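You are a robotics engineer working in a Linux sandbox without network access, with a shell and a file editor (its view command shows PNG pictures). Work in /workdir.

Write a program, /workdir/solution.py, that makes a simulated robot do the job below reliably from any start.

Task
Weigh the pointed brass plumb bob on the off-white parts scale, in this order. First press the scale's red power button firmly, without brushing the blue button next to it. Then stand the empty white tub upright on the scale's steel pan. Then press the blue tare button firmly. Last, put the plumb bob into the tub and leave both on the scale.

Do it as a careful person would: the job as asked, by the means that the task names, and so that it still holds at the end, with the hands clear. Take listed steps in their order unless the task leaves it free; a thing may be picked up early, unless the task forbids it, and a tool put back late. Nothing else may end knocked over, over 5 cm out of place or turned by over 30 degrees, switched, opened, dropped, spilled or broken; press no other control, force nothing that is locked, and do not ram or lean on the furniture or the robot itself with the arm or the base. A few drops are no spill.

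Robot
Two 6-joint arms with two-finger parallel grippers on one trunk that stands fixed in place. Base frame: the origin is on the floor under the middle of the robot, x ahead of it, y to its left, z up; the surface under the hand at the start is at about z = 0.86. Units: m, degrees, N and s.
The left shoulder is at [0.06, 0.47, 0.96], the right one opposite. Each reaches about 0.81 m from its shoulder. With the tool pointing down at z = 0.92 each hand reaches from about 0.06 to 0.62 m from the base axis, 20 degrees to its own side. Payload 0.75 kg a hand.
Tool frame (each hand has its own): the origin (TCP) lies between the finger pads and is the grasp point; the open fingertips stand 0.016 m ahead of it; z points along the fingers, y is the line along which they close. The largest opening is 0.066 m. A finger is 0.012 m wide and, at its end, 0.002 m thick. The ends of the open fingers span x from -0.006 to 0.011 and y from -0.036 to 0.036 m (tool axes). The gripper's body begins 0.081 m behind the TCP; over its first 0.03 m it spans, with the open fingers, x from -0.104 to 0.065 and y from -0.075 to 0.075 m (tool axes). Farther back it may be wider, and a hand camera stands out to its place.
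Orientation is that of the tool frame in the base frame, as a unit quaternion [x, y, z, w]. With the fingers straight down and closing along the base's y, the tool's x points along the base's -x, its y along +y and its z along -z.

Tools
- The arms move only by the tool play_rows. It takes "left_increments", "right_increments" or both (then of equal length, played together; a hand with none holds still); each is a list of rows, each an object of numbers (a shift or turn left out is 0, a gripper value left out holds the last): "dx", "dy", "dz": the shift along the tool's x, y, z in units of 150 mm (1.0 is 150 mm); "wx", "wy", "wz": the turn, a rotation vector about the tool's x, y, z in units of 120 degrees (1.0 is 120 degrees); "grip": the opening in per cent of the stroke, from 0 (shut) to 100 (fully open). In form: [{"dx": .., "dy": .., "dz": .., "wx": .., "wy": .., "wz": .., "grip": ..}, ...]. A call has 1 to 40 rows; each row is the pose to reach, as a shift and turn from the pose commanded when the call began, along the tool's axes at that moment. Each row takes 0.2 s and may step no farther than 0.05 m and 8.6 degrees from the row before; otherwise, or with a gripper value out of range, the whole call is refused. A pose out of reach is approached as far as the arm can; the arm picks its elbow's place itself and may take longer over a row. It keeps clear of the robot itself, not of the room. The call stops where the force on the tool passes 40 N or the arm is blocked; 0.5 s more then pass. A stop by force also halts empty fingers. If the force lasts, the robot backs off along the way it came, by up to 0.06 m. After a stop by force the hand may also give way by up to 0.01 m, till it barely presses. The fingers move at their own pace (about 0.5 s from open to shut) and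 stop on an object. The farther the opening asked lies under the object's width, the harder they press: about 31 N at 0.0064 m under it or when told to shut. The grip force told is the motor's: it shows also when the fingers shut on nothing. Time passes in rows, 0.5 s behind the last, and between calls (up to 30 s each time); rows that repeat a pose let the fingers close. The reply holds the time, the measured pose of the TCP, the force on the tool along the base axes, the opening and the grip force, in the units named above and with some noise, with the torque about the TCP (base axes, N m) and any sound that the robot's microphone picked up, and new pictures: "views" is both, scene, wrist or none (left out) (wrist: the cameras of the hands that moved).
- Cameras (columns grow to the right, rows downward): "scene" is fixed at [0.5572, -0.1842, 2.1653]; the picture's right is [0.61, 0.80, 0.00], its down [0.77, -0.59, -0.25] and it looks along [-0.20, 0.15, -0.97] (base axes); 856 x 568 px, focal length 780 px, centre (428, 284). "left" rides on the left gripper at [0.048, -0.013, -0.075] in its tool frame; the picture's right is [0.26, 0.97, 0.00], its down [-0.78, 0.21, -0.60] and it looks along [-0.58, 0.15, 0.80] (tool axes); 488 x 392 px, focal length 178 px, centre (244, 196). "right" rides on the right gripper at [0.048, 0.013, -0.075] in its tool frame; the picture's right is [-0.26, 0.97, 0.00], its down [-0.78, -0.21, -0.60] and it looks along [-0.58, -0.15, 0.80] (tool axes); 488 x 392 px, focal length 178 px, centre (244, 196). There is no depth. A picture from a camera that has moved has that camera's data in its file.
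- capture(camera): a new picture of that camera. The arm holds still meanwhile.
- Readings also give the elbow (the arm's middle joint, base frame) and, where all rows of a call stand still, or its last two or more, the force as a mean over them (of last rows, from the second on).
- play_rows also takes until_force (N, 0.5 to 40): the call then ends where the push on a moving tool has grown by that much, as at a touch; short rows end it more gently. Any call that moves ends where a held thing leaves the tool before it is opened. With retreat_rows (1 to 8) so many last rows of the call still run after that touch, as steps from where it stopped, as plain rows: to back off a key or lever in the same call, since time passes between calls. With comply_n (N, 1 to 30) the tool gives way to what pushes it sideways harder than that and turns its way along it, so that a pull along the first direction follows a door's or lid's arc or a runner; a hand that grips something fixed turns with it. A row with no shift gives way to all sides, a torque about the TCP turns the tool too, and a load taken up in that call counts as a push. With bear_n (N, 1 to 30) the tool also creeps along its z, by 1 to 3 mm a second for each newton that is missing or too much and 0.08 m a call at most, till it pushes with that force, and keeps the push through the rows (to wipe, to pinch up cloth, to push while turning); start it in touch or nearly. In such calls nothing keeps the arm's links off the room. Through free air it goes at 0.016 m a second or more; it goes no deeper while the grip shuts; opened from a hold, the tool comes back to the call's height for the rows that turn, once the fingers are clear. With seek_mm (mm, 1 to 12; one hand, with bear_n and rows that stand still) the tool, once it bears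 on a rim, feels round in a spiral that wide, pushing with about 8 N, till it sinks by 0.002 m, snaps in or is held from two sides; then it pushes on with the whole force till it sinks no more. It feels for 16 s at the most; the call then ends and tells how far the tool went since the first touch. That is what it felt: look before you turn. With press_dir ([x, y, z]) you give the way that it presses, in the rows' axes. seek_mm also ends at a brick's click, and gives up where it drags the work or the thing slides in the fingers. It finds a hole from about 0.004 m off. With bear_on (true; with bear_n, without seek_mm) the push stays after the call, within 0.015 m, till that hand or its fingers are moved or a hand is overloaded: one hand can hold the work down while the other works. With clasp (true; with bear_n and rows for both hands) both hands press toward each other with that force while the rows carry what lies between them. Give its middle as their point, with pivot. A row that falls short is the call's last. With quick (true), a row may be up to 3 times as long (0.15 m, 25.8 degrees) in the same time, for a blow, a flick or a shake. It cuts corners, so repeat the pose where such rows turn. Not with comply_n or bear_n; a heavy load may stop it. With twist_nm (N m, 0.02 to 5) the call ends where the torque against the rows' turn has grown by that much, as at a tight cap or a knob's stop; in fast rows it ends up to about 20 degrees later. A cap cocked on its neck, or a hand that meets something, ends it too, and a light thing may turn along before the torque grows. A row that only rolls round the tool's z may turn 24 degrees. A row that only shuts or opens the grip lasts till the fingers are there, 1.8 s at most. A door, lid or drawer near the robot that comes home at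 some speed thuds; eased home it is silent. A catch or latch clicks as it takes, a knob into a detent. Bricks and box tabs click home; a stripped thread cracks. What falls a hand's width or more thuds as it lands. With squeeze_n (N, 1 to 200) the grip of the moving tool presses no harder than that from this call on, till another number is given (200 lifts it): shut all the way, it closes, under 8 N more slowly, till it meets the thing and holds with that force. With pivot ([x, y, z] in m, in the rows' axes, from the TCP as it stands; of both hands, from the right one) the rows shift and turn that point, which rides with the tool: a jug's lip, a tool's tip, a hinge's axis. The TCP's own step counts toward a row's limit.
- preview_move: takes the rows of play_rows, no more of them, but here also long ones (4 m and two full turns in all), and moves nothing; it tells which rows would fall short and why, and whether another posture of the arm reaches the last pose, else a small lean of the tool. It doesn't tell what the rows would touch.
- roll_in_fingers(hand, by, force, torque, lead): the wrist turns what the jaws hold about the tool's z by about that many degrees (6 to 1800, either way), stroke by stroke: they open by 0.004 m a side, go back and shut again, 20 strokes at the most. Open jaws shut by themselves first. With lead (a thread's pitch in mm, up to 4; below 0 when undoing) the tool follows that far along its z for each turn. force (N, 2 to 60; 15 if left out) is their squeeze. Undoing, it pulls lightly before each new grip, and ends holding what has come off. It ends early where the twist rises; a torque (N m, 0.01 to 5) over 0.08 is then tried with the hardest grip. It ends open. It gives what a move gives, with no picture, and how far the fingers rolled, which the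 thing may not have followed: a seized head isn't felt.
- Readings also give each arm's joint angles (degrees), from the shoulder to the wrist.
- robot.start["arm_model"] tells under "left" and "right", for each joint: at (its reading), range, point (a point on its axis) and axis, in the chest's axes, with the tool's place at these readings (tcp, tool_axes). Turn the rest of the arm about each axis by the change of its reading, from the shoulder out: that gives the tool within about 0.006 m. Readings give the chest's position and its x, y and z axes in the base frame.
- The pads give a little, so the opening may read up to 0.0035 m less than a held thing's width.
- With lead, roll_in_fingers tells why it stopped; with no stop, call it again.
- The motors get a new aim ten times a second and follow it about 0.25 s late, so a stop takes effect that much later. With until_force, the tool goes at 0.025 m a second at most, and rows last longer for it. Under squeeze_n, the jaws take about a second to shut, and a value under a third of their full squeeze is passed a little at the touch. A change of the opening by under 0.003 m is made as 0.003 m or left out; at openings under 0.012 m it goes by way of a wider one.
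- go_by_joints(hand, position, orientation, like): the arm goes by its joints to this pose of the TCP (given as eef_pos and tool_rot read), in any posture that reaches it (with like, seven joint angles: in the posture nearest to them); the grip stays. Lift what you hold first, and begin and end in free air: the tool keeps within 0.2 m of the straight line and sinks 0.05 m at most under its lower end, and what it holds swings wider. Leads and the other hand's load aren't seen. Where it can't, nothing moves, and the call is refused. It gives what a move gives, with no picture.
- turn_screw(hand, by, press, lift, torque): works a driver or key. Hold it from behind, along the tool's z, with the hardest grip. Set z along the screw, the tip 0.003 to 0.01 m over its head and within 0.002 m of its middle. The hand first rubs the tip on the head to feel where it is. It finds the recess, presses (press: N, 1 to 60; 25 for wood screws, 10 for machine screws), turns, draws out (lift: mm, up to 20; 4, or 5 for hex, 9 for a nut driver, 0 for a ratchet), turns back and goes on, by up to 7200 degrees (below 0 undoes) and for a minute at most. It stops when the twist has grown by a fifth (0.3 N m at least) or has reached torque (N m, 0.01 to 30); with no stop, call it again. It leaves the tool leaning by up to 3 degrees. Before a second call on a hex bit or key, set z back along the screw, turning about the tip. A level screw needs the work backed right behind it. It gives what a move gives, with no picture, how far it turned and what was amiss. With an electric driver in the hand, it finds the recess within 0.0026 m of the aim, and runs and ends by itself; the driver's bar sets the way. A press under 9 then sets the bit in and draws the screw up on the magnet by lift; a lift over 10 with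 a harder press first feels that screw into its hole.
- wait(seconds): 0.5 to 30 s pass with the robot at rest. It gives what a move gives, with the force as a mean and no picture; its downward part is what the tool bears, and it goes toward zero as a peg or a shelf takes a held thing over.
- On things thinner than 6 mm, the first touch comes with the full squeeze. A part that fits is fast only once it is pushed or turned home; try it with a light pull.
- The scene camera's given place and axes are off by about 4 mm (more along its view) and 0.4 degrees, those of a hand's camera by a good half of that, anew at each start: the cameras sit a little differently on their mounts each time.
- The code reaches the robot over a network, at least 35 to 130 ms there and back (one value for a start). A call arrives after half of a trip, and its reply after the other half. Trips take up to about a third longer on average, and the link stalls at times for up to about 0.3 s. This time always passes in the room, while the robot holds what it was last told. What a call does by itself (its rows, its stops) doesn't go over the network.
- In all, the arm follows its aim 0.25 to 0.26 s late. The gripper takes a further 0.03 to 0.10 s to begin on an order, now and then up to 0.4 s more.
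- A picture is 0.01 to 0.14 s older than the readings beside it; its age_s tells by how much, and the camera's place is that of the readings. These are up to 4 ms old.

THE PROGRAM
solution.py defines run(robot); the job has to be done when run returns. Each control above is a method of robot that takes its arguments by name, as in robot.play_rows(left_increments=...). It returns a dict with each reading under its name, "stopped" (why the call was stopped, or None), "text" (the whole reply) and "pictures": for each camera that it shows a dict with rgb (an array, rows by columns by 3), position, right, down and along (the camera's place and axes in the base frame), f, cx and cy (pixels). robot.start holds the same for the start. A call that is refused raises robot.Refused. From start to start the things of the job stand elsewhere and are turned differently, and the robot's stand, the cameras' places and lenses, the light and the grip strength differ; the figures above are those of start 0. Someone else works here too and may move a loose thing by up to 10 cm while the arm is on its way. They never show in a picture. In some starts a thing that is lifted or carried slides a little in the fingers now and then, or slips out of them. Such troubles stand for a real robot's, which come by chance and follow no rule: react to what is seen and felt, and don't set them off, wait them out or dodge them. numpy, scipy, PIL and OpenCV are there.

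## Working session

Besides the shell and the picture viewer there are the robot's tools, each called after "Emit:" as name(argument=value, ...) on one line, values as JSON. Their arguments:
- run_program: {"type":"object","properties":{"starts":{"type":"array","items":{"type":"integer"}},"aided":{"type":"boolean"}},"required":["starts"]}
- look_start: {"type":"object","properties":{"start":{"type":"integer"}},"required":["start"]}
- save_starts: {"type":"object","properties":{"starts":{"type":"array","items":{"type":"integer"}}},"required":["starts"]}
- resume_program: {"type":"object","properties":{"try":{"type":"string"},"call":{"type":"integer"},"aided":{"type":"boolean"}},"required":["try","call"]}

Start 0 reads:
time: 0.0
left_eef_pos: [0.2791, 0.0817, 1.1055]
left_tool_rot: [0.0, 1.0, 0.006, -0.003]
left_force: [-0.8, 1.2, 0.2]
left_moment: [0.01, 0.01, 0.0]
left_width: 0.066
left_finger_force: 0.0
left_joint angles: [60.6, 20.5, 0.0, 53.0, 0.0, 107.3, 60.5]
left_elbow: [0.139, 0.3299, 1.22]
right_eef_pos: [0.2616, -0.1258, 1.1432]
right_tool_rot: [-0.001, 1.0, -0.005, -0.003]
right_force: [0.1, 0.1, 0.5]
right_moment: [-0.03, 0.03, 0.0]
right_width: 0.066
right_finger_force: 0.0
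right_joint angles: [59.7, 11.7, 0.0, 58.6, 0.0, 110.4, 59.5]
right_elbow: [0.12, -0.367, 1.2422]
chest position: [-0.0002, 0.0001, 0.9599]
chest axes: [[1.0, -0.0002, 0.0], [0.0002, 1.0, 0.0], [0.0, 0.0, 1.0]]
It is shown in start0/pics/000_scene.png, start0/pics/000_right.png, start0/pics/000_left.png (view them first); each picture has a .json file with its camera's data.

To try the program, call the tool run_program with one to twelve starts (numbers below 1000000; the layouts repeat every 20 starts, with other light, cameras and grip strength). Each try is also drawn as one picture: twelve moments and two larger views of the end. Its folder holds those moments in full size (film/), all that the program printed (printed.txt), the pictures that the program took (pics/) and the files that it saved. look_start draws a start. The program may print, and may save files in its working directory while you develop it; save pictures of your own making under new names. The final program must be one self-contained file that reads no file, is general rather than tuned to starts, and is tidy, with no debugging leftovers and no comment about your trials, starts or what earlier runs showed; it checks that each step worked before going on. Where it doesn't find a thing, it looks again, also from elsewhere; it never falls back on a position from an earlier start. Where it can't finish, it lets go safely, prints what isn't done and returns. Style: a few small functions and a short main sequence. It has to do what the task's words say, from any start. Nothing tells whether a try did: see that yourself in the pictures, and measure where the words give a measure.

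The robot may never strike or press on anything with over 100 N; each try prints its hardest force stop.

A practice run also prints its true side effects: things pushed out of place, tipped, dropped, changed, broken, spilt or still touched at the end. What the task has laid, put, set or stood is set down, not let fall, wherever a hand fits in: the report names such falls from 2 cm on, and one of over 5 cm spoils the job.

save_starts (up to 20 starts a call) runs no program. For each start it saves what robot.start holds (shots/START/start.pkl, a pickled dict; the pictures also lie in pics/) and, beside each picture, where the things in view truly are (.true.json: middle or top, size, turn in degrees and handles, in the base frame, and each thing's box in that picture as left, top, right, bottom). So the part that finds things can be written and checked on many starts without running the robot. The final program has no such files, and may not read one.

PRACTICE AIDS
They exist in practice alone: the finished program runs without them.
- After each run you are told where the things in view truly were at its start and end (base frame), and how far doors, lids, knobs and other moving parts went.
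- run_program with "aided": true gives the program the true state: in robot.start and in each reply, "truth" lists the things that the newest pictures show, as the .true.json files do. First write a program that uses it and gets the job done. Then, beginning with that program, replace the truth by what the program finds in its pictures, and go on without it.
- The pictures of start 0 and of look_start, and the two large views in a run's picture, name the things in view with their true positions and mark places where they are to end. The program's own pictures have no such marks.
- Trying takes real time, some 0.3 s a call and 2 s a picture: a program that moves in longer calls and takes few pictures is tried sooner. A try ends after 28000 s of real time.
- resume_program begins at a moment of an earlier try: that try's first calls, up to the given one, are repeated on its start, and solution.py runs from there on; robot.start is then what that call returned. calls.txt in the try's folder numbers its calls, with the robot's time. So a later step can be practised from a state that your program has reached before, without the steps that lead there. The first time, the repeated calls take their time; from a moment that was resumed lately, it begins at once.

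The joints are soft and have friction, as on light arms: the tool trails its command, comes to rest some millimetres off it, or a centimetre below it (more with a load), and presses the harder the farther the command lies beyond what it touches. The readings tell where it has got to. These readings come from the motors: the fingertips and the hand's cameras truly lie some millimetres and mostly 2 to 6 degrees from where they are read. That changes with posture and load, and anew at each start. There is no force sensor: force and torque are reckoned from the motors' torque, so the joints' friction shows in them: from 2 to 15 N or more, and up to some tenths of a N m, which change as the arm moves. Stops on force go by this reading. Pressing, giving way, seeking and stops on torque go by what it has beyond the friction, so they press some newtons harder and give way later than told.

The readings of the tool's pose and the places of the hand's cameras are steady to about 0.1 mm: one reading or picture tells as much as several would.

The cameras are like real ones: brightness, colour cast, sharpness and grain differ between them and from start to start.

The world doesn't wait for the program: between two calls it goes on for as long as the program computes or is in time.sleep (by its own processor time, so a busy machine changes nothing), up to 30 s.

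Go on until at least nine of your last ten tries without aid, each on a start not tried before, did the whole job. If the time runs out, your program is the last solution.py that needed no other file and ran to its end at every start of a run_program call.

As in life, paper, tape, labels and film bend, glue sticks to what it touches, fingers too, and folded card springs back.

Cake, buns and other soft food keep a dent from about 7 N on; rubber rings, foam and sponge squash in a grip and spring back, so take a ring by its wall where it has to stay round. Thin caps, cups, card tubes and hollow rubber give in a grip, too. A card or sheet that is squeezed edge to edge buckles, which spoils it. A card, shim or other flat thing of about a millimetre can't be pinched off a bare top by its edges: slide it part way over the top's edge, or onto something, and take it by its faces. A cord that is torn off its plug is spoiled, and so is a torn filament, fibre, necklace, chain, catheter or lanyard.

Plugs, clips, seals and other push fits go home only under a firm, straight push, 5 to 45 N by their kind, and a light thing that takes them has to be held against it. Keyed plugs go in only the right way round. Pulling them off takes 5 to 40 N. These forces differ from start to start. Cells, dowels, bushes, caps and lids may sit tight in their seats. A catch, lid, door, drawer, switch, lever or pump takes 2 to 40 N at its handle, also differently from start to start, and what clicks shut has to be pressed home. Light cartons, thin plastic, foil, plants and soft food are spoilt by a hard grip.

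```bash
cd /workdir; ls -laR . | head -50; cat start0/pics/*.json; nproc; free -g; python3 -c "import numpy, scipy, cv2, PIL; print(numpy.__version__, scipy.__version__, cv2.__version__, PIL.__version__)"
```

```text
.:
total 16
drwxr-xr-x  4 agent agent 4096 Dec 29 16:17 .
drwxr-xr-x 22 root  root  4096 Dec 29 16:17 ..
drwxr-xr-x  2 agent agent 4096 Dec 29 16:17 pics
drwxr-xr-x  3 agent agent 4096 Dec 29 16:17 start0

./pics:
total 8
drwxr-xr-x 2 agent agent 4096 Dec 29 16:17 .
drwxr-xr-x 4 agent agent 4096 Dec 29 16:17 ..

./start0:
total 12
drwxr-xr-x 3 agent agent 4096 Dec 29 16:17 .
drwxr-xr-x 4 agent agent 4096 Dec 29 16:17 ..
drwxr-xr-x 2 agent agent 4096 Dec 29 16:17 pics

./start0/pics:
total 1288
drwxr-xr-x 2 agent agent   4096 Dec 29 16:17 .
drwxr-xr-x 3 agent agent   4096 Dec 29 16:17 ..
-rw-r--r-- 1 agent agent    194 Jan  1  1970 000_left.json
-rw-r--r-- 1 agent agent 296264 Jan  1  1970 000_left.png
-rw-r--r-- 1 agent agent    200 Jan  1  1970 000_right.json
-rw-r--r-- 1 agent agent 280443 Jan  1  1970 000_right.png
-rw-r--r-- 1 agent agent    197 Jan  1  1970 000_scene.json
-rw-r--r-- 1 agent agent 715820 Jan  1  1970 000_scene.png
{"position": [0.2314, 0.0683, 1.1807], "right": [-0.2536, 0.9672, 0.0116], "down": [0.779, 0.1971, 0.5953], "along": [0.5735, 0.16, -0.8034], "f": 178.4, "cx": 244.0, "cy": 196.0, "age_s": 0.04}{"position": [0.2145, -0.1123, 1.2191], "right": [0.2568, 0.9664, -0.012], "down": [0.7777, -0.1993, 0.5962], "along": [0.5739, -0.1625, -0.8027], "f": 178.4, "cx": 244.0, "cy": 196.0, "age_s": 0.034}{"position": [0.5572, -0.1842, 2.1653], "right": [0.6062, 0.7953, 0.0], "down": [0.7702, -0.5871, -0.2491], "along": [-0.1981, 0.151, -0.9685], "f": 780.3, "cx": 428.0, "cy": 284.0, "age_s": 0.123}2
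               total        used        free      shared  buff/cache   available
Mem:               3           0           3           0           0           3
Swap:              0           0           0
2.3.5 1.16.1 4.12.0 12.3.0
```

View /workdir/start0/pics/000_scene.png

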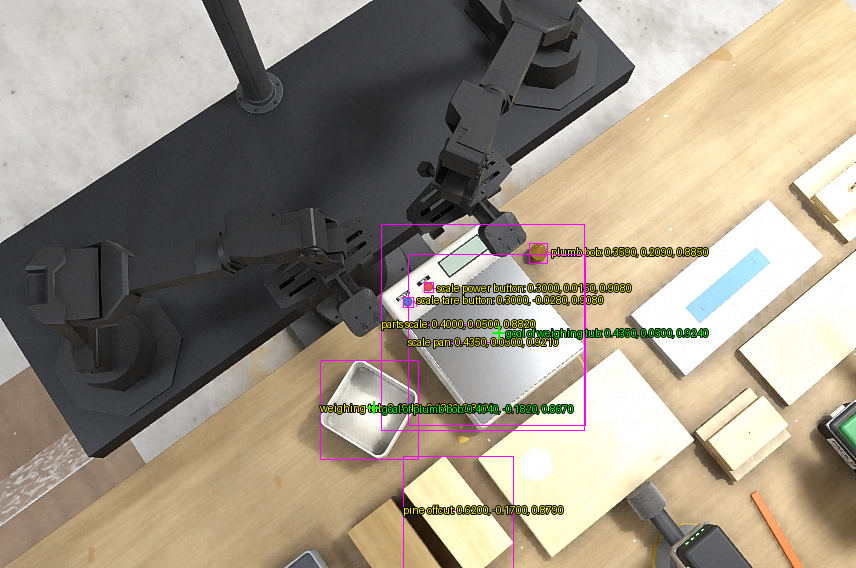

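View /workdir/start0/pics/000_right.png

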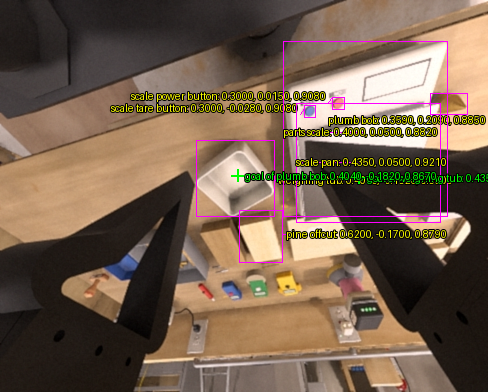

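View /workdir/start0/pics/000_left.png

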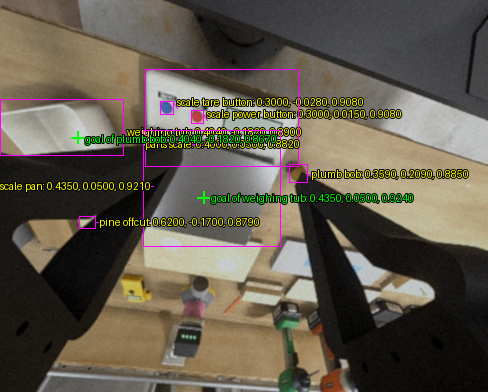

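Emit:
save_starts(starts=[0,1,2,3,4,5,6,7,8,9,10,11,12,13,14,15,16,17,18,19])

```text
shots/0: start.pkl, pics/000_scene.true.json, pics/000_right.true.json, pics/000_left.true.json
shots/1: start.pkl, pics/000_scene.true.json, pics/000_right.true.json, pics/000_left.true.json
shots/2: start.pkl, pics/000_scene.true.json, pics/000_right.true.json, pics/000_left.true.json
shots/3: start.pkl, pics/000_scene.true.json, pics/000_right.true.json, pics/000_left.true.json
shots/4: start.pkl, pics/000_scene.true.json, pics/000_right.true.json, pics/000_left.true.json
shots/5: start.pkl, pics/000_scene.true.json, pics/000_right.true.json, pics/000_left.true.json
shots/6: start.pkl, pics/000_scene.true.json, pics/000_right.true.json, pics/000_left.true.json
shots/7: start.pkl, pics/000_scene.true.json, pics/000_right.true.json, pics/000_left.true.json
shots/8: start.pkl, pics/000_scene.true.json, pics/000_right.true.json, pics/000_left.true.json
shots/9: start.pkl, pics/000_scene.true.json, pics/000_right.true.json, pics/000_left.true.json
shots/10: start.pkl, pics/000_scene.true.json, pics/000_right.true.json, pics/000_left.true.json
shots/11: start.pkl, pics/000_scene.true.json, pics/000_right.true.json, pics/000_left.true.json
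shots/12: start.pkl, pics/000_scene.true.json, pics/000_right.true.json, pics/000_left.true.json
shots/13: start.pkl, pics/000_scene.true.json, pics/000_right.true.json, pics/000_left.true.json
shots/14: start.pkl, pics/000_scene.true.json, pics/000_right.true.json, pics/000_left.true.json
shots/15: start.pkl, pics/000_scene.true.json, pics/000_right.true.json, pics/000_left.true.json
shots/16: start.pkl, pics/000_scene.true.json, pics/000_right.true.json, pics/000_left.true.json
shots/17: start.pkl, pics/000_scene.true.json, pics/000_right.true.json, pics/000_left.true.json
shots/18: start.pkl, pics/000_scene.true.json, pics/000_right.true.json, pics/000_left.true.json
shots/19: start.pkl, pics/000_scene.true.json, pics/000_right.true.json, pics/000_left.true.json
```

```bash
cd /workdir; ls -R shots/0; cat shots/0/pics/000_scene.true.json; python3 -c "
import pickle
s=pickle.load(open('shots/0/start.pkl','rb'))
for k,v in s.items():
    if k=='pictures':
        for c,p in v.items(): print(c,{a:(b if a!='rgb' else b.shape) for a,b in p.items()})
    else: print(k,v)
"
```

```text
shots/0:
pics
start.pkl

shots/0/pics:
000_left.json
000_left.png
000_left.true.json
000_right.json
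000_right.png
000_right.true.json
000_scene.json
000_scene.png
000_scene.true.json
{"time_s": 0.0, "things": [{"name": "scale power button", "centre": [0.3, 0.015, 0.908], "handles": [[0.3, 0.015, 0.911]], "moves": "slides", "axis": [0.0, 0.0, -1.0], "now": -0.0, "shut_open": [0.0, 0.003], "box": [424, 282, 433, 292]}, {"name": "weighing tub", "centre": [0.404, -0.182, 0.89], "size": [0.12, 0.12, 0.06], "yaw": -68.0, "tilt": 0, "foot_top_z": [0.86, 0.92], "box": [320, 360, 418, 459]}, {"name": "scale", "top": [0.435, 0.05, 0.924], "size": [0.2, 0.19], "yaw": -90.0}, {"name": "scale tare button", "centre": [0.3, -0.028, 0.908], "handles": [[0.3, -0.028, 0.911]], "moves": "slides", "axis": [0.0, 0.0, -1.0], "now": -0.0, "shut_open": [0.0, 0.003], "box": [403, 297, 413, 307]}, {"name": "plumb bob", "centre": [0.359, 0.209, 0.885], "size": [0.03, 0.03, 0.05], "yaw": -180.0, "tilt": 0, "foot_top_z": [0.86, 0.91], "box": [529, 243, 547, 263]}, {"name": "scale pan", "centre": [0.435, 0.05, 0.921], "moves": "slides", "axis": [0.0, 0.0, -1.0], "now": -0.0, "shut_open": [-0.002, 0.01], "box": [408, 254, 585, 425]}, {"name": "parts scale", "centre": [0.4, 0.05, 0.882], "size": [0.22, 0.28, 0.045], "yaw": -90.0, "tilt": 0, "foot_top_z": [0.86, 0.905], "box": [381, 224, 584, 430]}, {"name": "pine offcut", "centre": [0.62, -0.17, 0.879], "size": [0.085, 0.17, 0.038], "yaw": -88.0, "tilt": 0, "foot_top_z": [0.86, 0.898], "box": [403, 456, 513, 568]}]}stopped None
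text time: 0.0
left_eef_pos: [0.2791, 0.0817, 1.1055]
left_tool_rot: [0.0, 1.0, 0.006, -0.003]
left_force: [-0.8, 1.2, 0.2]
left_moment: [0.01, 0.01, 0.0]
left_width: 0.066
left_finger_force: 0.0
left_joint angles: [60.6, 20.5, 0.0, 53.0, 0.0, 107.3, 60.5]
left_elbow: [0.139, 0.3299, 1.22]
right_eef_pos: [0.2616, -0.1258, 1.1432]
right_tool_rot: [-0.001, 1.0, -0.005, -0.003]
right_force: [0.1, 0.1, 0.5]
right_moment: [-0.03, 0.03, 0.0]
right_width: 0.066
right_finger_force: 0.0
right_joint angles: [59.7, 11.7, 0.0, 58.6, 0.0, 110.4, 59.5]
right_elbow: [0.12, -0.367, 1.2422]
chest position: [-0.0002, 0.0001, 0.9599]
chest axes: [[1.0, -0.0002, 0.0], [0.0002, 1.0, 0.0], [0.0, 0.0, 1.0]]
time 0.0
left_eef_pos [0.2791, 0.0817, 1.1055]
left_tool_rot [0.0, 1.0, 0.006, -0.003]
left_force [-0.8, 1.2, 0.2]
left_moment [0.01, 0.01, 0.0]
left_width 0.066
left_finger_force 0.0
left_joint angles [60.6, 20.5, 0.0, 53.0, 0.0, 107.3, 60.5]
left_elbow [0.139, 0.3299, 1.22]
right_eef_pos [0.2616, -0.1258, 1.1432]
right_tool_rot [-0.001, 1.0, -0.005, -0.003]
right_force [0.1, 0.1, 0.5]
right_moment [-0.03, 0.03, 0.0]
right_width 0.066
right_finger_force 0.0
right_joint angles [59.7, 11.7, 0.0, 58.6, 0.0, 110.4, 59.5]
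right_elbow [0.12, -0.367, 1.2422]
chest position [-0.0002, 0.0001, 0.9599]
chest axes [[1.0, -0.0002, 0.0], [0.0002, 1.0, 0.0], [0.0, 0.0, 1.0]]
scene {'position': array([ 0.5572, -0.1842,  2.1653]), 'right': array([0.6062, 0.7953, 0.    ]), 'down': array([ 0.7702, -0.5871, -0.2491]), 'along': array([-0.1981,  0.151 , -0.9685]), 'f': 780.3, 'cx': 428.0, 'cy': 284.0, 'age_s': 0.123, 'rgb': (568, 856, 3)}
right {'position': array([ 0.2145, -0.1123,  1.2191]), 'right': array([ 0.2568,  0.9664, -0.012 ]), 'down': array([ 0.7777, -0.1993,  0.5962]), 'along': array([ 0.5739, -0.1625, -0.8027]), 'f': 178.4, 'cx': 244.0, 'cy': 196.0, 'age_s': 0.034, 'rgb': (392, 488, 3)}
left {'position': array([0.2314, 0.0683, 1.1807]), 'right': array([-0.2536,  0.9672,  0.0116]), 'down': array([0.779 , 0.1971, 0.5953]), 'along': array([ 0.5735,  0.16  , -0.8034]), 'f': 178.4, 'cx': 244.0, 'cy': 196.0, 'age_s': 0.04, 'rgb': (392, 488, 3)}
arm_model {'left': {'at': [60.59, 20.52, 0.0, 52.97, 0.01, 107.3, 60.53], 'range': [[-175.0, 175.0], [-104.0, 70.0], [0.0, 0.0], [2.0, 178.0], [-175.0, 175.0], [-105.0, 126.0], [-175.0, 175.0]], 'point': [[0.06, 0.47, -0.048], [0.06, 0.47, 0.0], [0.06, 0.47, 0.0], [0.139, 0.3298, 0.2601], [0.2332, 0.1628, 0.3169], [0.2802, 0.0792, 0.3454], [0.2795, 0.0805, 0.2406]], 'axis': [[0.0, 0.0, -1.0], [0.8712, 0.491, 0.0], [0.0, 0.0, 0.0], [0.8712, 0.491, 0.0], [-0.4708, 0.8352, -0.2842], [0.8712, 0.491, -0.0002], [0.0069, -0.0119, 0.9999]], 'slides': [False, False, False, False, False, False, False], 'tcp': [0.2789, 0.0816, 0.1456], 'tool_axes': [[-1.0, 0.0003, 0.0061], [0.0004, 0.9999, 0.0119], [-0.0061, 0.0119, -0.9999]]}, 'right': {'at': [59.65, 11.66, 0.0, 58.63, 0.01, 110.41, 59.53], 'range': [[-175.0, 175.0], [-104.0, 70.0], [0.0, 0.0], [2.0, 178.0], [-175.0, 175.0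], [-105.0, 126.0], [-175.0, 175.0]], 'point': [[0.06, -0.47, -0.0481], [0.06, -0.47, 0.0], [0.06, -0.47, 0.0], [0.1201, -0.3673, 0.2818], [0.2152, -0.2049, 0.3492], [0.2628, -0.1236, 0.3829], [0.2621, -0.1247, 0.2782]], 'axis': [[0.0, 0.0, 1.0], [-0.863, 0.5052, 0.0], [0.0, 0.0, 0.0], [-0.863, 0.5052, 0.0], [0.4756, 0.8124, 0.3372], [-0.863, 0.5052, 0.0002], [-0.0063, -0.0105, -0.9999]], 'slides': [False, False, False, False, False, False, False], 'tcp': [0.2616, -0.1257, 0.1832], 'tool_axes': [[-1.0, -0.0014, 0.0055], [-0.0014, 0.9999, -0.0105], [-0.0055, -0.0105, -0.9999]]}}
```

```bash
cd /workdir; python3 -c "
import pickle, json, numpy as np
from PIL import Image
for i in range(20):
    s=pickle.load(open(f'shots/{i}/start.pkl','rb'))
    T={}
    for c in ['scene','left','right']:
        for t in json.load(open(f'shots/{i}/pics/000_{c}.true.json'))['things']:
            T.setdefault(t['name'],t)
    print('==',i, s['left_eef_pos'], s['right_eef_pos'], s['pictures']['scene']['position'], s['pictures']['scene']['f'], s['pictures']['scene']['rgb'].shape, s['pictures']['left']['f'], s['chest position'])
    for n in sorted(T):
        t=T[n]
        print('   ',n,t.get('centre',t.get('top')),t.get('size'),t.get('yaw'),t.get('tilt'),t.get('foot_top_z'))
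for k in range(5):
    W=Image.new('RGB',(856*2,568*2))
    for j in range(4):
        s=pickle.load(open(f'shots/{k*4+j}/start.pkl','rb'))
        W.paste(Image.fromarray(s['pictures']['scene']['rgb']),((j%2)*856,(j//2)*568))
    W.save(f'/workdir/pics/m{k}.png')
"
```

```text
== 0 [0.2791, 0.0817, 1.1055] [0.2616, -0.1258, 1.1432] [ 0.5572 -0.1842  2.1653] 780.3 (568, 856, 3) 178.4 [-0.0002, 0.0001, 0.9599]
    parts scale [0.4, 0.05, 0.882] [0.22, 0.28, 0.045] -90.0 0 [0.86, 0.905]
    pine offcut [0.62, -0.17, 0.879] [0.085, 0.17, 0.038] -88.0 0 [0.86, 0.898]
    plumb bob [0.359, 0.209, 0.885] [0.03, 0.03, 0.05] -180.0 0 [0.86, 0.91]
    scale [0.435, 0.05, 0.924] [0.2, 0.19] -90.0 None None
    scale pan [0.435, 0.05, 0.921] None None None None
    scale power button [0.3, 0.015, 0.908] None None None None
    scale tare button [0.3, -0.028, 0.908] None None None None
    weighing tub [0.404, -0.182, 0.89] [0.12, 0.12, 0.06] -68.0 0 [0.86, 0.92]
== 1 [0.2631, 0.1234, 1.1066] [0.2763, -0.0873, 1.1059] [0.5861 0.0366 1.8133] 675.8 (568, 856, 3) 178.4 [0.0, -0.0, 0.96]
    parts scale [0.4, 0.1, 0.882] [0.22, 0.28, 0.045] -90.0 0 [0.86, 0.905]
    pine offcut [0.62, -0.12, 0.879] [0.085, 0.17, 0.038] -88.0 0 [0.86, 0.898]
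    plumb bob [0.382, 0.297, 0.885] [0.03, 0.03, 0.05] -139.0 0 [0.86, 0.91]
    scale [0.435, 0.1, 0.924] [0.2, 0.19] -90.0 None None
    scale pan [0.435, 0.1, 0.921] None None None None
    scale power button [0.3, 0.065, 0.908] None None None None
    scale tare button [0.3, 0.022, 0.908] None None None None
    subfloor sample [0.62, -0.23, 0.879] [0.085, 0.17, 0.038] -90.0 0 [0.86, 0.898]
    weighing tub [0.324, -0.197, 0.89] [0.12, 0.12, 0.06] -167.0 0 [0.86, 0.92]
== 2 [0.2707, 0.1042, 1.1055] [0.2757, -0.0912, 1.1265] [0.5067 0.0364 1.9249] 780.3 (568, 856, 3) 178.4 [-0.0, -0.0001, 0.9601]
    filled panel [0.615, 0.11, 0.869] [0.3, 0.19, 0.018] -90.0 0 [0.86, 0.878]
    parts scale [0.35, 0.1, 0.882] [0.22, 0.28, 0.045] -90.0 0 [0.86, 0.905]
    pine offcut [0.57, -0.12, 0.879] [0.085, 0.17, 0.038] -88.0 0 [0.86, 0.898]
    plumb bob [0.331, 0.382, 0.885] [0.03, 0.03, 0.05] 122.0 0 [0.86, 0.91]
    scale [0.385, 0.1, 0.924] [0.2, 0.19] -90.0 None None
    scale pan [0.385, 0.1, 0.921] None None None None
    scale power button [0.25, 0.065, 0.908] None None None None
    scale tare button [0.25, 0.022, 0.908] None None None None
    subfloor sample [0.57, -0.23, 0.879] [0.085, 0.17, 0.038] -90.0 0 [0.86, 0.898]
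    weighing tub [0.347, -0.269, 0.89] [0.12, 0.12, 0.06] -39.0 0 [0.86, 0.92]
== 3 [0.2718, 0.1017, 1.106] [0.3118, -0.1683, 1.1063] [ 0.5777 -0.0954  2.2248] 780.3 (568, 856, 3) 178.4 [0.0001, 0.0001, 0.9599]
    brass bar pull [0.58, -0.412, 0.869] [0.16, 0.034, 0.01] 0.0 0 [0.864, 0.874]
    filled panel [0.615, 0.06, 0.869] [0.3, 0.19, 0.018] -90.0 0 [0.86, 0.878]
    parts scale [0.35, 0.05, 0.882] [0.22, 0.28, 0.045] -90.0 0 [0.86, 0.905]
    pine offcut [0.57, -0.17, 0.879] [0.085, 0.17, 0.038] -88.0 0 [0.86, 0.898]
    plumb bob [0.271, 0.291, 0.885] [0.03, 0.03, 0.05] 21.0 0 [0.86, 0.91]
    scale [0.385, 0.05, 0.924] [0.2, 0.19] -90.0 None None
    scale pan [0.385, 0.05, 0.921] None None None None
    scale power button [0.25, 0.015, 0.908] None None None None
    scale tare button [0.25, -0.028, 0.908] None None None None
    subfloor sample [0.57, -0.28, 0.879] [0.085, 0.17, 0.038] -90.0 0 [0.86, 0.898]
    weighing tub [0.349, -0.266, 0.89] [0.12, 0.12, 0.06] 31.0 0 [0.86, 0.92]
== 4 [0.2701, 0.1067, 1.1063] [0.2972, -0.1932, 1.1063] [0.0242 0.1233 1.8577] 780.3 (568, 856, 3) 178.4 [0.0, 0.0002, 0.96]
    filled panel [0.615, 0.01, 0.869] [0.3, 0.19, 0.018] -90.0 0 [0.86, 0.878]
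    marked drawer front [0.55, 0.38, 0.869] [0.33, 0.135, 0.019] -88.0 0 [0.86, 0.879]
    parts scale [0.35, 0.0, 0.882] [0.22, 0.28, 0.045] -90.0 0 [0.86, 0.905]
    pine offcut [0.57, -0.22, 0.879] [0.085, 0.17, 0.038] -88.0 0 [0.86, 0.898]
    plumb bob [0.424, 0.324, 0.885] [0.03, 0.03, 0.05] 180.0 0 [0.86, 0.91]
    scale [0.385, 0.0, 0.924] [0.2, 0.19] -90.0 None None
    scale pan [0.385, 0.0, 0.921] None None None None
    scale power button [0.25, -0.035, 0.908] None None None None
    scale tare button [0.25, -0.078, 0.908] None None None None
    subfloor sample [0.57, -0.33, 0.879] [0.085, 0.17, 0.038] -90.0 0 [0.86, 0.898]
    weighing tub [0.299, -0.187, 0.89] [0.12, 0.12, 0.06] -179.0 0 [0.86, 0.92]
== 5 [0.2862, 0.0517, 1.105] [0.3019, -0.1847, 1.1066] [ 0.5923 -0.1093  1.8358] 718.0 (568, 856, 3) 178.4 [0.0, 0.0, 0.9599]
    filled panel [0.665, 0.06, 0.869] [0.3, 0.19, 0.018] -90.0 0 [0.86, 0.878]
    parts scale [0.4, 0.05, 0.882] [0.22, 0.28, 0.045] -90.0 0 [0.86, 0.905]
    pine offcut [0.62, -0.17, 0.879] [0.085, 0.17, 0.038] -88.0 0 [0.86, 0.898]
    plumb bob [0.342, 0.256, 0.885] [0.03, 0.03, 0.05] 106.0 0 [0.86, 0.91]
    scale [0.435, 0.05, 0.924] [0.2, 0.19] -90.0 None None
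    scale pan [0.435, 0.05, 0.921] None None None None
    scale power button [0.3, 0.015, 0.908] None None None None
    scale tare button [0.3, -0.028, 0.908] None None None None
    subfloor sample [0.62, -0.28, 0.879] [0.085, 0.17, 0.038] -90.0 0 [0.86, 0.898]
    weighing tub [0.357, -0.314, 0.89] [0.12, 0.12, 0.06] -90.0 0 [0.86, 0.92]
== 6 [0.3965, 0.4696, 1.1039] [0.2935, -0.1989, 1.1075] [ 0.3371 -0.0448  1.9846] 780.3 (568, 856, 3) 178.4 [-0.0001, -0.0001, 0.9599]
    cordless drill bit [0.822, 0.52, 1.065] None None None None
    hanging cleat [0.6, 0.76, 0.88] [0.32, 0.14, 0.04] -90.0 0 [0.86, 0.9]
    marked drawer front [0.6, 0.38, 0.869] [0.33, 0.135, 0.019] -88.0 0 [0.86, 0.879]
    parts scale [0.4, 0.0, 0.882] [0.22, 0.28, 0.045] -90.0 0 [0.86, 0.905]
    pine offcut [0.62, -0.22, 0.879] [0.085, 0.17, 0.038] -88.0 0 [0.86, 0.898]
    plumb bob [0.269, 0.267, 0.885] [0.03, 0.03, 0.05] -136.0 0 [0.86, 0.91]
    scale [0.435, 0.0, 0.924] [0.2, 0.19] -90.0 None None
    scale pan [0.435, 0.0, 0.921] None None None None
    scale power button [0.3, -0.035, 0.908] None None None None
    scale tare button [0.3, -0.078, 0.908] None None None None
    scrap backer board [0.75, 0.47, 0.869] [0.3, 0.12, 0.018] -89.0 0 [0.86, 0.878]
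    subfloor sample [0.62, -0.33, 0.879] [0.085, 0.17, 0.038] -90.0 0 [0.86, 0.898]
    weighing tub [0.383, -0.301, 0.89] [0.12, 0.12, 0.06] -169.0 0 [0.86, 0.92]
== 7 [0.2729, 0.0994, 1.1063] [0.2963, -0.1948, 1.1493] [0.5386 0.1166 1.8114] 580.6 (568, 856, 3) 178.4 [-0.0, 0.0002, 0.96]
    filled panel [0.615, 0.06, 0.869] [0.3, 0.19, 0.018] -90.0 0 [0.86, 0.878]
    parts scale [0.35, 0.05, 0.882] [0.22, 0.28, 0.045] -90.0 0 [0.86, 0.905]
    pine offcut [0.57, -0.17, 0.879] [0.085, 0.17, 0.038] -88.0 0 [0.86, 0.898]
    plumb bob [0.377, 0.268, 0.885] [0.03, 0.03, 0.05] 43.0 0 [0.86, 0.91]
    scale [0.385, 0.05, 0.924] [0.2, 0.19] -90.0 None None
    scale pan [0.385, 0.05, 0.921] None None None None
    scale power button [0.25, 0.015, 0.908] None None None None
    scale tare button [0.25, -0.028, 0.908] None None None None
    subfloor sample [0.57, -0.28, 0.879] [0.085, 0.17, 0.038] -90.0 0 [0.86, 0.898]
    weighing tub [0.252, -0.262, 0.89] [0.12, 0.12, 0.06] -1.0 0 [0.86, 0.92]
== 8 [0.2787, 0.0829, 1.1059] [0.2684, -0.1085, 1.1054] [ 0.3673 -0.1208  1.9151] 548.5 (568, 856, 3) 178.4 [-0.0, -0.0001, 0.9599]
    parts scale [0.45, 0.05, 0.882] [0.22, 0.28, 0.045] -90.0 0 [0.86, 0.905]
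    plumb bob [0.448, 0.3, 0.885] [0.03, 0.03, 0.05] -172.0 0 [0.86, 0.91]
    scale [0.485, 0.05, 0.924] [0.2, 0.19] -90.0 None None
    scale pan [0.485, 0.05, 0.921] None None None None
    scale power button [0.35, 0.015, 0.908] None None None None
    scale tare button [0.35, -0.028, 0.908] None None None None
    weighing tub [0.46, -0.253, 0.89] [0.12, 0.12, 0.06] 70.0 0 [0.86, 0.92]
== 9 [0.289, 0.0317, 1.1043] [0.3574, -0.2825, 1.1071] [0.3996 0.0792 1.9244] 536.0 (568, 856, 3) 178.4 [-0.0, -0.0, 0.9601]
    parts scale [0.5, 0.0, 0.882] [0.22, 0.28, 0.045] -90.0 0 [0.86, 0.905]
    pine offcut [0.72, -0.22, 0.879] [0.085, 0.17, 0.038] -88.0 0 [0.86, 0.898]
    plumb bob [0.556, 0.283, 0.885] [0.03, 0.03, 0.05] -159.0 0 [0.86, 0.91]
    scale [0.535, 0.0, 0.924] [0.2, 0.19] -90.0 None None
    scale pan [0.535, 0.0, 0.921] None None None None
    scale power button [0.4, -0.035, 0.908] None None None None
    scale tare button [0.4, -0.078, 0.908] None None None None
    subfloor sample [0.72, -0.33, 0.879] [0.085, 0.17, 0.038] -90.0 0 [0.86, 0.898]
    weighing tub [0.414, -0.352, 0.89] [0.12, 0.12, 0.06] -4.0 0 [0.86, 0.92]
== 10 [0.265, 0.1182, 1.1065] [0.2637, -0.1204, 1.1064] [0.5701 0.229  1.8426] 534.3 (568, 856, 3) 178.4 [0.0001, 0.0, 0.96]
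    parts scale [0.4, 0.05, 0.882] [0.22, 0.28, 0.045] -90.0 0 [0.86, 0.905]
    pine offcut [0.62, -0.17, 0.879] [0.085, 0.17, 0.038] -88.0 0 [0.86, 0.898]
    plumb bob [0.484, 0.339, 0.885] [0.03, 0.03, 0.05] -119.0 0 [0.86, 0.91]
    scale [0.435, 0.05, 0.924] [0.2, 0.19] -90.0 None None
    scale pan [0.435, 0.05, 0.921] None None None None
    scale power button [0.3, 0.015, 0.908] None None None None
    scale tare button [0.3, -0.028, 0.908] None None None None
    weighing tub [0.355, -0.206, 0.89] [0.12, 0.12, 0.06] 165.0 0 [0.86, 0.92]
== 11 [0.2878, 0.0438, 1.1055] [0.3014, -0.1867, 1.1071] [ 0.54   -0.2805  2.1745] 780.3 (568, 856, 3) 178.4 [-0.0001, -0.0, 0.9598]
    brass bar pull [0.58, -0.412, 0.869] [0.16, 0.034, 0.01] 0.0 0 [0.864, 0.874]
    filled panel [0.615, 0.06, 0.869] [0.3, 0.19, 0.018] -90.0 0 [0.86, 0.878]
    parts scale [0.35, 0.05, 0.882] [0.22, 0.28, 0.045] -90.0 0 [0.86, 0.905]
    pine offcut [0.57, -0.17, 0.879] [0.085, 0.17, 0.038] -88.0 0 [0.86, 0.898]
    plumb bob [0.301, 0.257, 0.885] [0.03, 0.03, 0.05] 148.0 0 [0.86, 0.91]
    scale [0.385, 0.05, 0.924] [0.2, 0.19] -90.0 None None
    scale pan [0.385, 0.05, 0.921] None None None None
    scale power button [0.25, 0.015, 0.908] None None None None
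    scale tare button [0.25, -0.028, 0.908] None None None None
    subfloor sample [0.57, -0.28, 0.879] [0.085, 0.17, 0.038] -90.0 0 [0.86, 0.898]
    weighing tub [0.283, -0.289, 0.89] [0.12, 0.12, 0.06] -164.0 0 [0.86, 0.92]
== 12 [0.3015, 0.1856, 1.1068] [0.2711, -0.1036, 1.1066] [ 0.555  -0.1405  1.8809] 706.4 (568, 856, 3) 178.4 [-0.0, 0.0002, 0.9601]
    filled panel [0.665, 0.11, 0.869] [0.3, 0.19, 0.018] -90.0 0 [0.86, 0.878]
    parts scale [0.4, 0.1, 0.882] [0.22, 0.28, 0.045] -90.0 0 [0.86, 0.905]
    pine offcut [0.62, -0.12, 0.879] [0.085, 0.17, 0.038] -88.0 0 [0.86, 0.898]
    plumb bob [0.354, 0.456, 0.885] [0.03, 0.03, 0.05] 41.0 0 [0.86, 0.91]
    scale [0.435, 0.1, 0.924] [0.2, 0.19] -90.0 None None
    scale pan [0.435, 0.1, 0.921] None None None None
    scale power button [0.3, 0.065, 0.908] None None None None
    scale tare button [0.3, 0.022, 0.908] None None None None
    subfloor sample [0.62, -0.23, 0.879] [0.085, 0.17, 0.038] -90.0 0 [0.86, 0.898]
    weighing tub [0.398, -0.209, 0.89] [0.12, 0.12, 0.06] -6.0 0 [0.86, 0.92]
== 13 [0.2723, 0.1005, 1.1058] [0.3113, -0.1699, 1.1068] [ 0.2915 -0.1906  1.9384] 586.5 (568, 856, 3) 178.4 [-0.0, 0.0, 0.9599]
    brass bar pull [0.58, -0.412, 0.869] [0.16, 0.034, 0.01] 0.0 0 [0.864, 0.874]
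    filled panel [0.615, 0.06, 0.869] [0.3, 0.19, 0.018] -90.0 0 [0.86, 0.878]
    parts scale [0.35, 0.05, 0.882] [0.22, 0.28, 0.045] -90.0 0 [0.86, 0.905]
    pine offcut [0.57, -0.17, 0.879] [0.085, 0.17, 0.038] -88.0 0 [0.86, 0.898]
    plumb bob [0.313, 0.35, 0.885] [0.03, 0.03, 0.05] 98.0 0 [0.86, 0.91]
    scale [0.385, 0.05, 0.924] [0.2, 0.19] -90.0 None None
    scale pan [0.385, 0.05, 0.921] None None None None
    scale power button [0.25, 0.015, 0.908] None None None None
    scale tare button [0.25, -0.028, 0.908] None None None None
    subfloor sample [0.57, -0.28, 0.879] [0.085, 0.17, 0.038] -90.0 0 [0.86, 0.898]
    weighing tub [0.384, -0.256, 0.89] [0.12, 0.12, 0.06] 133.0 0 [0.86, 0.92]
== 14 [0.2881, 0.0393, 1.1051] [0.3194, -0.2702, 1.1071] [ 0.1567 -0.0442  1.8885] 644.1 (568, 856, 3) 178.4 [-0.0001, -0.0, 0.9603]
    brass bar pull [0.58, -0.462, 0.869] [0.16, 0.034, 0.01] 0.0 0 [0.864, 0.874]
    filled panel [0.615, 0.01, 0.869] [0.3, 0.19, 0.018] -90.0 0 [0.86, 0.878]
    parts scale [0.35, 0.0, 0.882] [0.22, 0.28, 0.045] -90.0 0 [0.86, 0.905]
    pine offcut [0.57, -0.22, 0.879] [0.085, 0.17, 0.038] -88.0 0 [0.86, 0.898]
    plumb bob [0.374, 0.197, 0.885] [0.03, 0.03, 0.05] -94.0 0 [0.86, 0.91]
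    pulls bin [0.58, -0.51, 0.887] [0.22, 0.16, 0.055] 0.0 0 [0.86, 0.915]
    scale [0.385, 0.0, 0.924] [0.2, 0.19] -90.0 None None
    scale pan [0.385, 0.0, 0.921] None None None None
    scale power button [0.25, -0.035, 0.908] None None None None
    scale tare button [0.25, -0.078, 0.908] None None None None
    subfloor sample [0.57, -0.33, 0.879] [0.085, 0.17, 0.038] -90.0 0 [0.86, 0.898]
    weighing tub [0.321, -0.352, 0.89] [0.12, 0.12, 0.06] 98.0 0 [0.86, 0.92]
== 15 [0.284, 0.0587, 1.105] [0.2939, -0.198, 1.1067] [ 0.3629 -0.0722  1.8881] 756.2 (568, 856, 3) 178.4 [-0.0001, -0.0002, 0.9601]
    parts scale [0.4, 0.0, 0.882] [0.22, 0.28, 0.045] -90.0 0 [0.86, 0.905]
    pine offcut [0.62, -0.22, 0.879] [0.085, 0.17, 0.038] -88.0 0 [0.86, 0.898]
    plumb bob [0.442, 0.24, 0.885] [0.03, 0.03, 0.05] 55.0 0 [0.86, 0.91]
    scale [0.435, 0.0, 0.924] [0.2, 0.19] -90.0 None None
    scale pan [0.435, 0.0, 0.921] None None None None
    scale power button [0.3, -0.035, 0.908] None None None None
    scale tare button [0.3, -0.078, 0.908] None None None None
    subfloor sample [0.62, -0.33, 0.879] [0.085, 0.17, 0.038] -90.0 0 [0.86, 0.898]
    weighing tub [0.353, -0.283, 0.89] [0.12, 0.12, 0.06] -120.0 0 [0.86, 0.92]
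== 16 [0.2997, 0.1895, 1.1489] [0.2848, -0.0557, 1.1051] [ 0.1571 -0.1539  1.8486] 712.5 (568, 856, 3) 178.4 [0.0, -0.0001, 0.96]
    filled panel [0.615, 0.16, 0.869] [0.3, 0.19, 0.018] -90.0 0 [0.86, 0.878]
    parts scale [0.35, 0.15, 0.882] [0.22, 0.28, 0.045] -90.0 0 [0.86, 0.905]
    pine offcut [0.57, -0.07, 0.879] [0.085, 0.17, 0.038] -88.0 0 [0.86, 0.898]
    plumb bob [0.239, 0.314, 0.885] [0.03, 0.03, 0.05] 93.0 0 [0.86, 0.91]
    scale [0.385, 0.15, 0.924] [0.2, 0.19] -90.0 None None
    scale pan [0.385, 0.15, 0.921] None None None None
    scale power button [0.25, 0.115, 0.908] None None None None
    scale tare button [0.25, 0.072, 0.908] None None None None
    subfloor sample [0.57, -0.18, 0.879] [0.085, 0.17, 0.038] -90.0 0 [0.86, 0.898]
    weighing tub [0.36, -0.143, 0.89] [0.12, 0.12, 0.06] -16.0 0 [0.86, 0.92]
== 17 [0.2736, 0.0978, 1.1056] [0.2626, -0.1234, 1.1069] [ 0.4965 -0.1017  2.1809] 780.3 (568, 856, 3) 178.4 [0.0, -0.0, 0.96]
    filled panel [0.615, 0.06, 0.869] [0.3, 0.19, 0.018] -90.0 0 [0.86, 0.878]
    parts scale [0.35, 0.05, 0.882] [0.22, 0.28, 0.045] -90.0 0 [0.86, 0.905]
    pine offcut [0.57, -0.17, 0.879] [0.085, 0.17, 0.038] -88.0 0 [0.86, 0.898]
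    plumb bob [0.304, 0.197, 0.885] [0.03, 0.03, 0.05] -56.0 0 [0.86, 0.91]
    scale [0.385, 0.05, 0.924] [0.2, 0.19] -90.0 None None
    scale pan [0.385, 0.05, 0.921] None None None None
    scale power button [0.25, 0.015, 0.908] None None None None
    scale tare button [0.25, -0.028, 0.908] None None None None
    subfloor sample [0.57, -0.28, 0.879] [0.085, 0.17, 0.038] -90.0 0 [0.86, 0.898]
    weighing tub [0.36, -0.172, 0.89] [0.12, 0.12, 0.06] -141.0 0 [0.86, 0.92]
== 18 [0.2844, 0.0602, 1.1053] [0.26, -0.1284, 1.1063] [0.1266 0.011  2.2677] 780.3 (568, 856, 3) 178.4 [-0.0, -0.0002, 0.96]
    filled panel [0.615, 0.06, 0.869] [0.3, 0.19, 0.018] -90.0 0 [0.86, 0.878]
    parts scale [0.35, 0.05, 0.882] [0.22, 0.28, 0.045] -90.0 0 [0.86, 0.905]
    pine offcut [0.57, -0.17, 0.879] [0.085, 0.17, 0.038] -88.0 0 [0.86, 0.898]
    plumb bob [0.242, 0.297, 0.885] [0.03, 0.03, 0.05] 126.0 0 [0.86, 0.91]
    scale [0.385, 0.05, 0.924] [0.2, 0.19] -90.0 None None
    scale pan [0.385, 0.05, 0.921] None None None None
    scale power button [0.25, 0.015, 0.908] None None None None
    scale tare button [0.25, -0.028, 0.908] None None None None
    subfloor sample [0.57, -0.28, 0.879] [0.085, 0.17, 0.038] -90.0 0 [0.86, 0.898]
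    weighing tub [0.353, -0.256, 0.89] [0.12, 0.12, 0.06] -23.0 0 [0.86, 0.92]
== 19 [0.2866, 0.0489, 1.1045] [0.3114, -0.2799, 1.1329] [0.521  0.0606 1.839 ] 620.3 (568, 856, 3) 178.4 [-0.0002, -0.0001, 0.9601]
    brass bar pull [0.58, -0.462, 0.869] [0.16, 0.034, 0.01] 0.0 0 [0.864, 0.874]
    filled panel [0.615, 0.01, 0.869] [0.3, 0.19, 0.018] -90.0 0 [0.86, 0.878]
    parts scale [0.35, 0.0, 0.882] [0.22, 0.28, 0.045] -90.0 0 [0.86, 0.905]
    pine offcut [0.57, -0.22, 0.879] [0.085, 0.17, 0.038] -88.0 0 [0.86, 0.898]
    plumb bob [0.383, 0.24, 0.885] [0.03, 0.03, 0.05] 78.0 0 [0.86, 0.91]
    pulls bin [0.58, -0.51, 0.887] [0.22, 0.16, 0.055] 0.0 0 [0.86, 0.915]
    scale [0.385, 0.0, 0.924] [0.2, 0.19] -90.0 None None
    scale pan [0.385, 0.0, 0.921] None None None None
    scale power button [0.25, -0.035, 0.908] None None None None
    scale tare button [0.25, -0.078, 0.908] None None None None
    subfloor sample [0.57, -0.33, 0.879] [0.085, 0.17, 0.038] -90.0 0 [0.86, 0.898]
    weighing tub [0.306, -0.293, 0.89] [0.12, 0.12, 0.06] -125.0 0 [0.86, 0.92]
```

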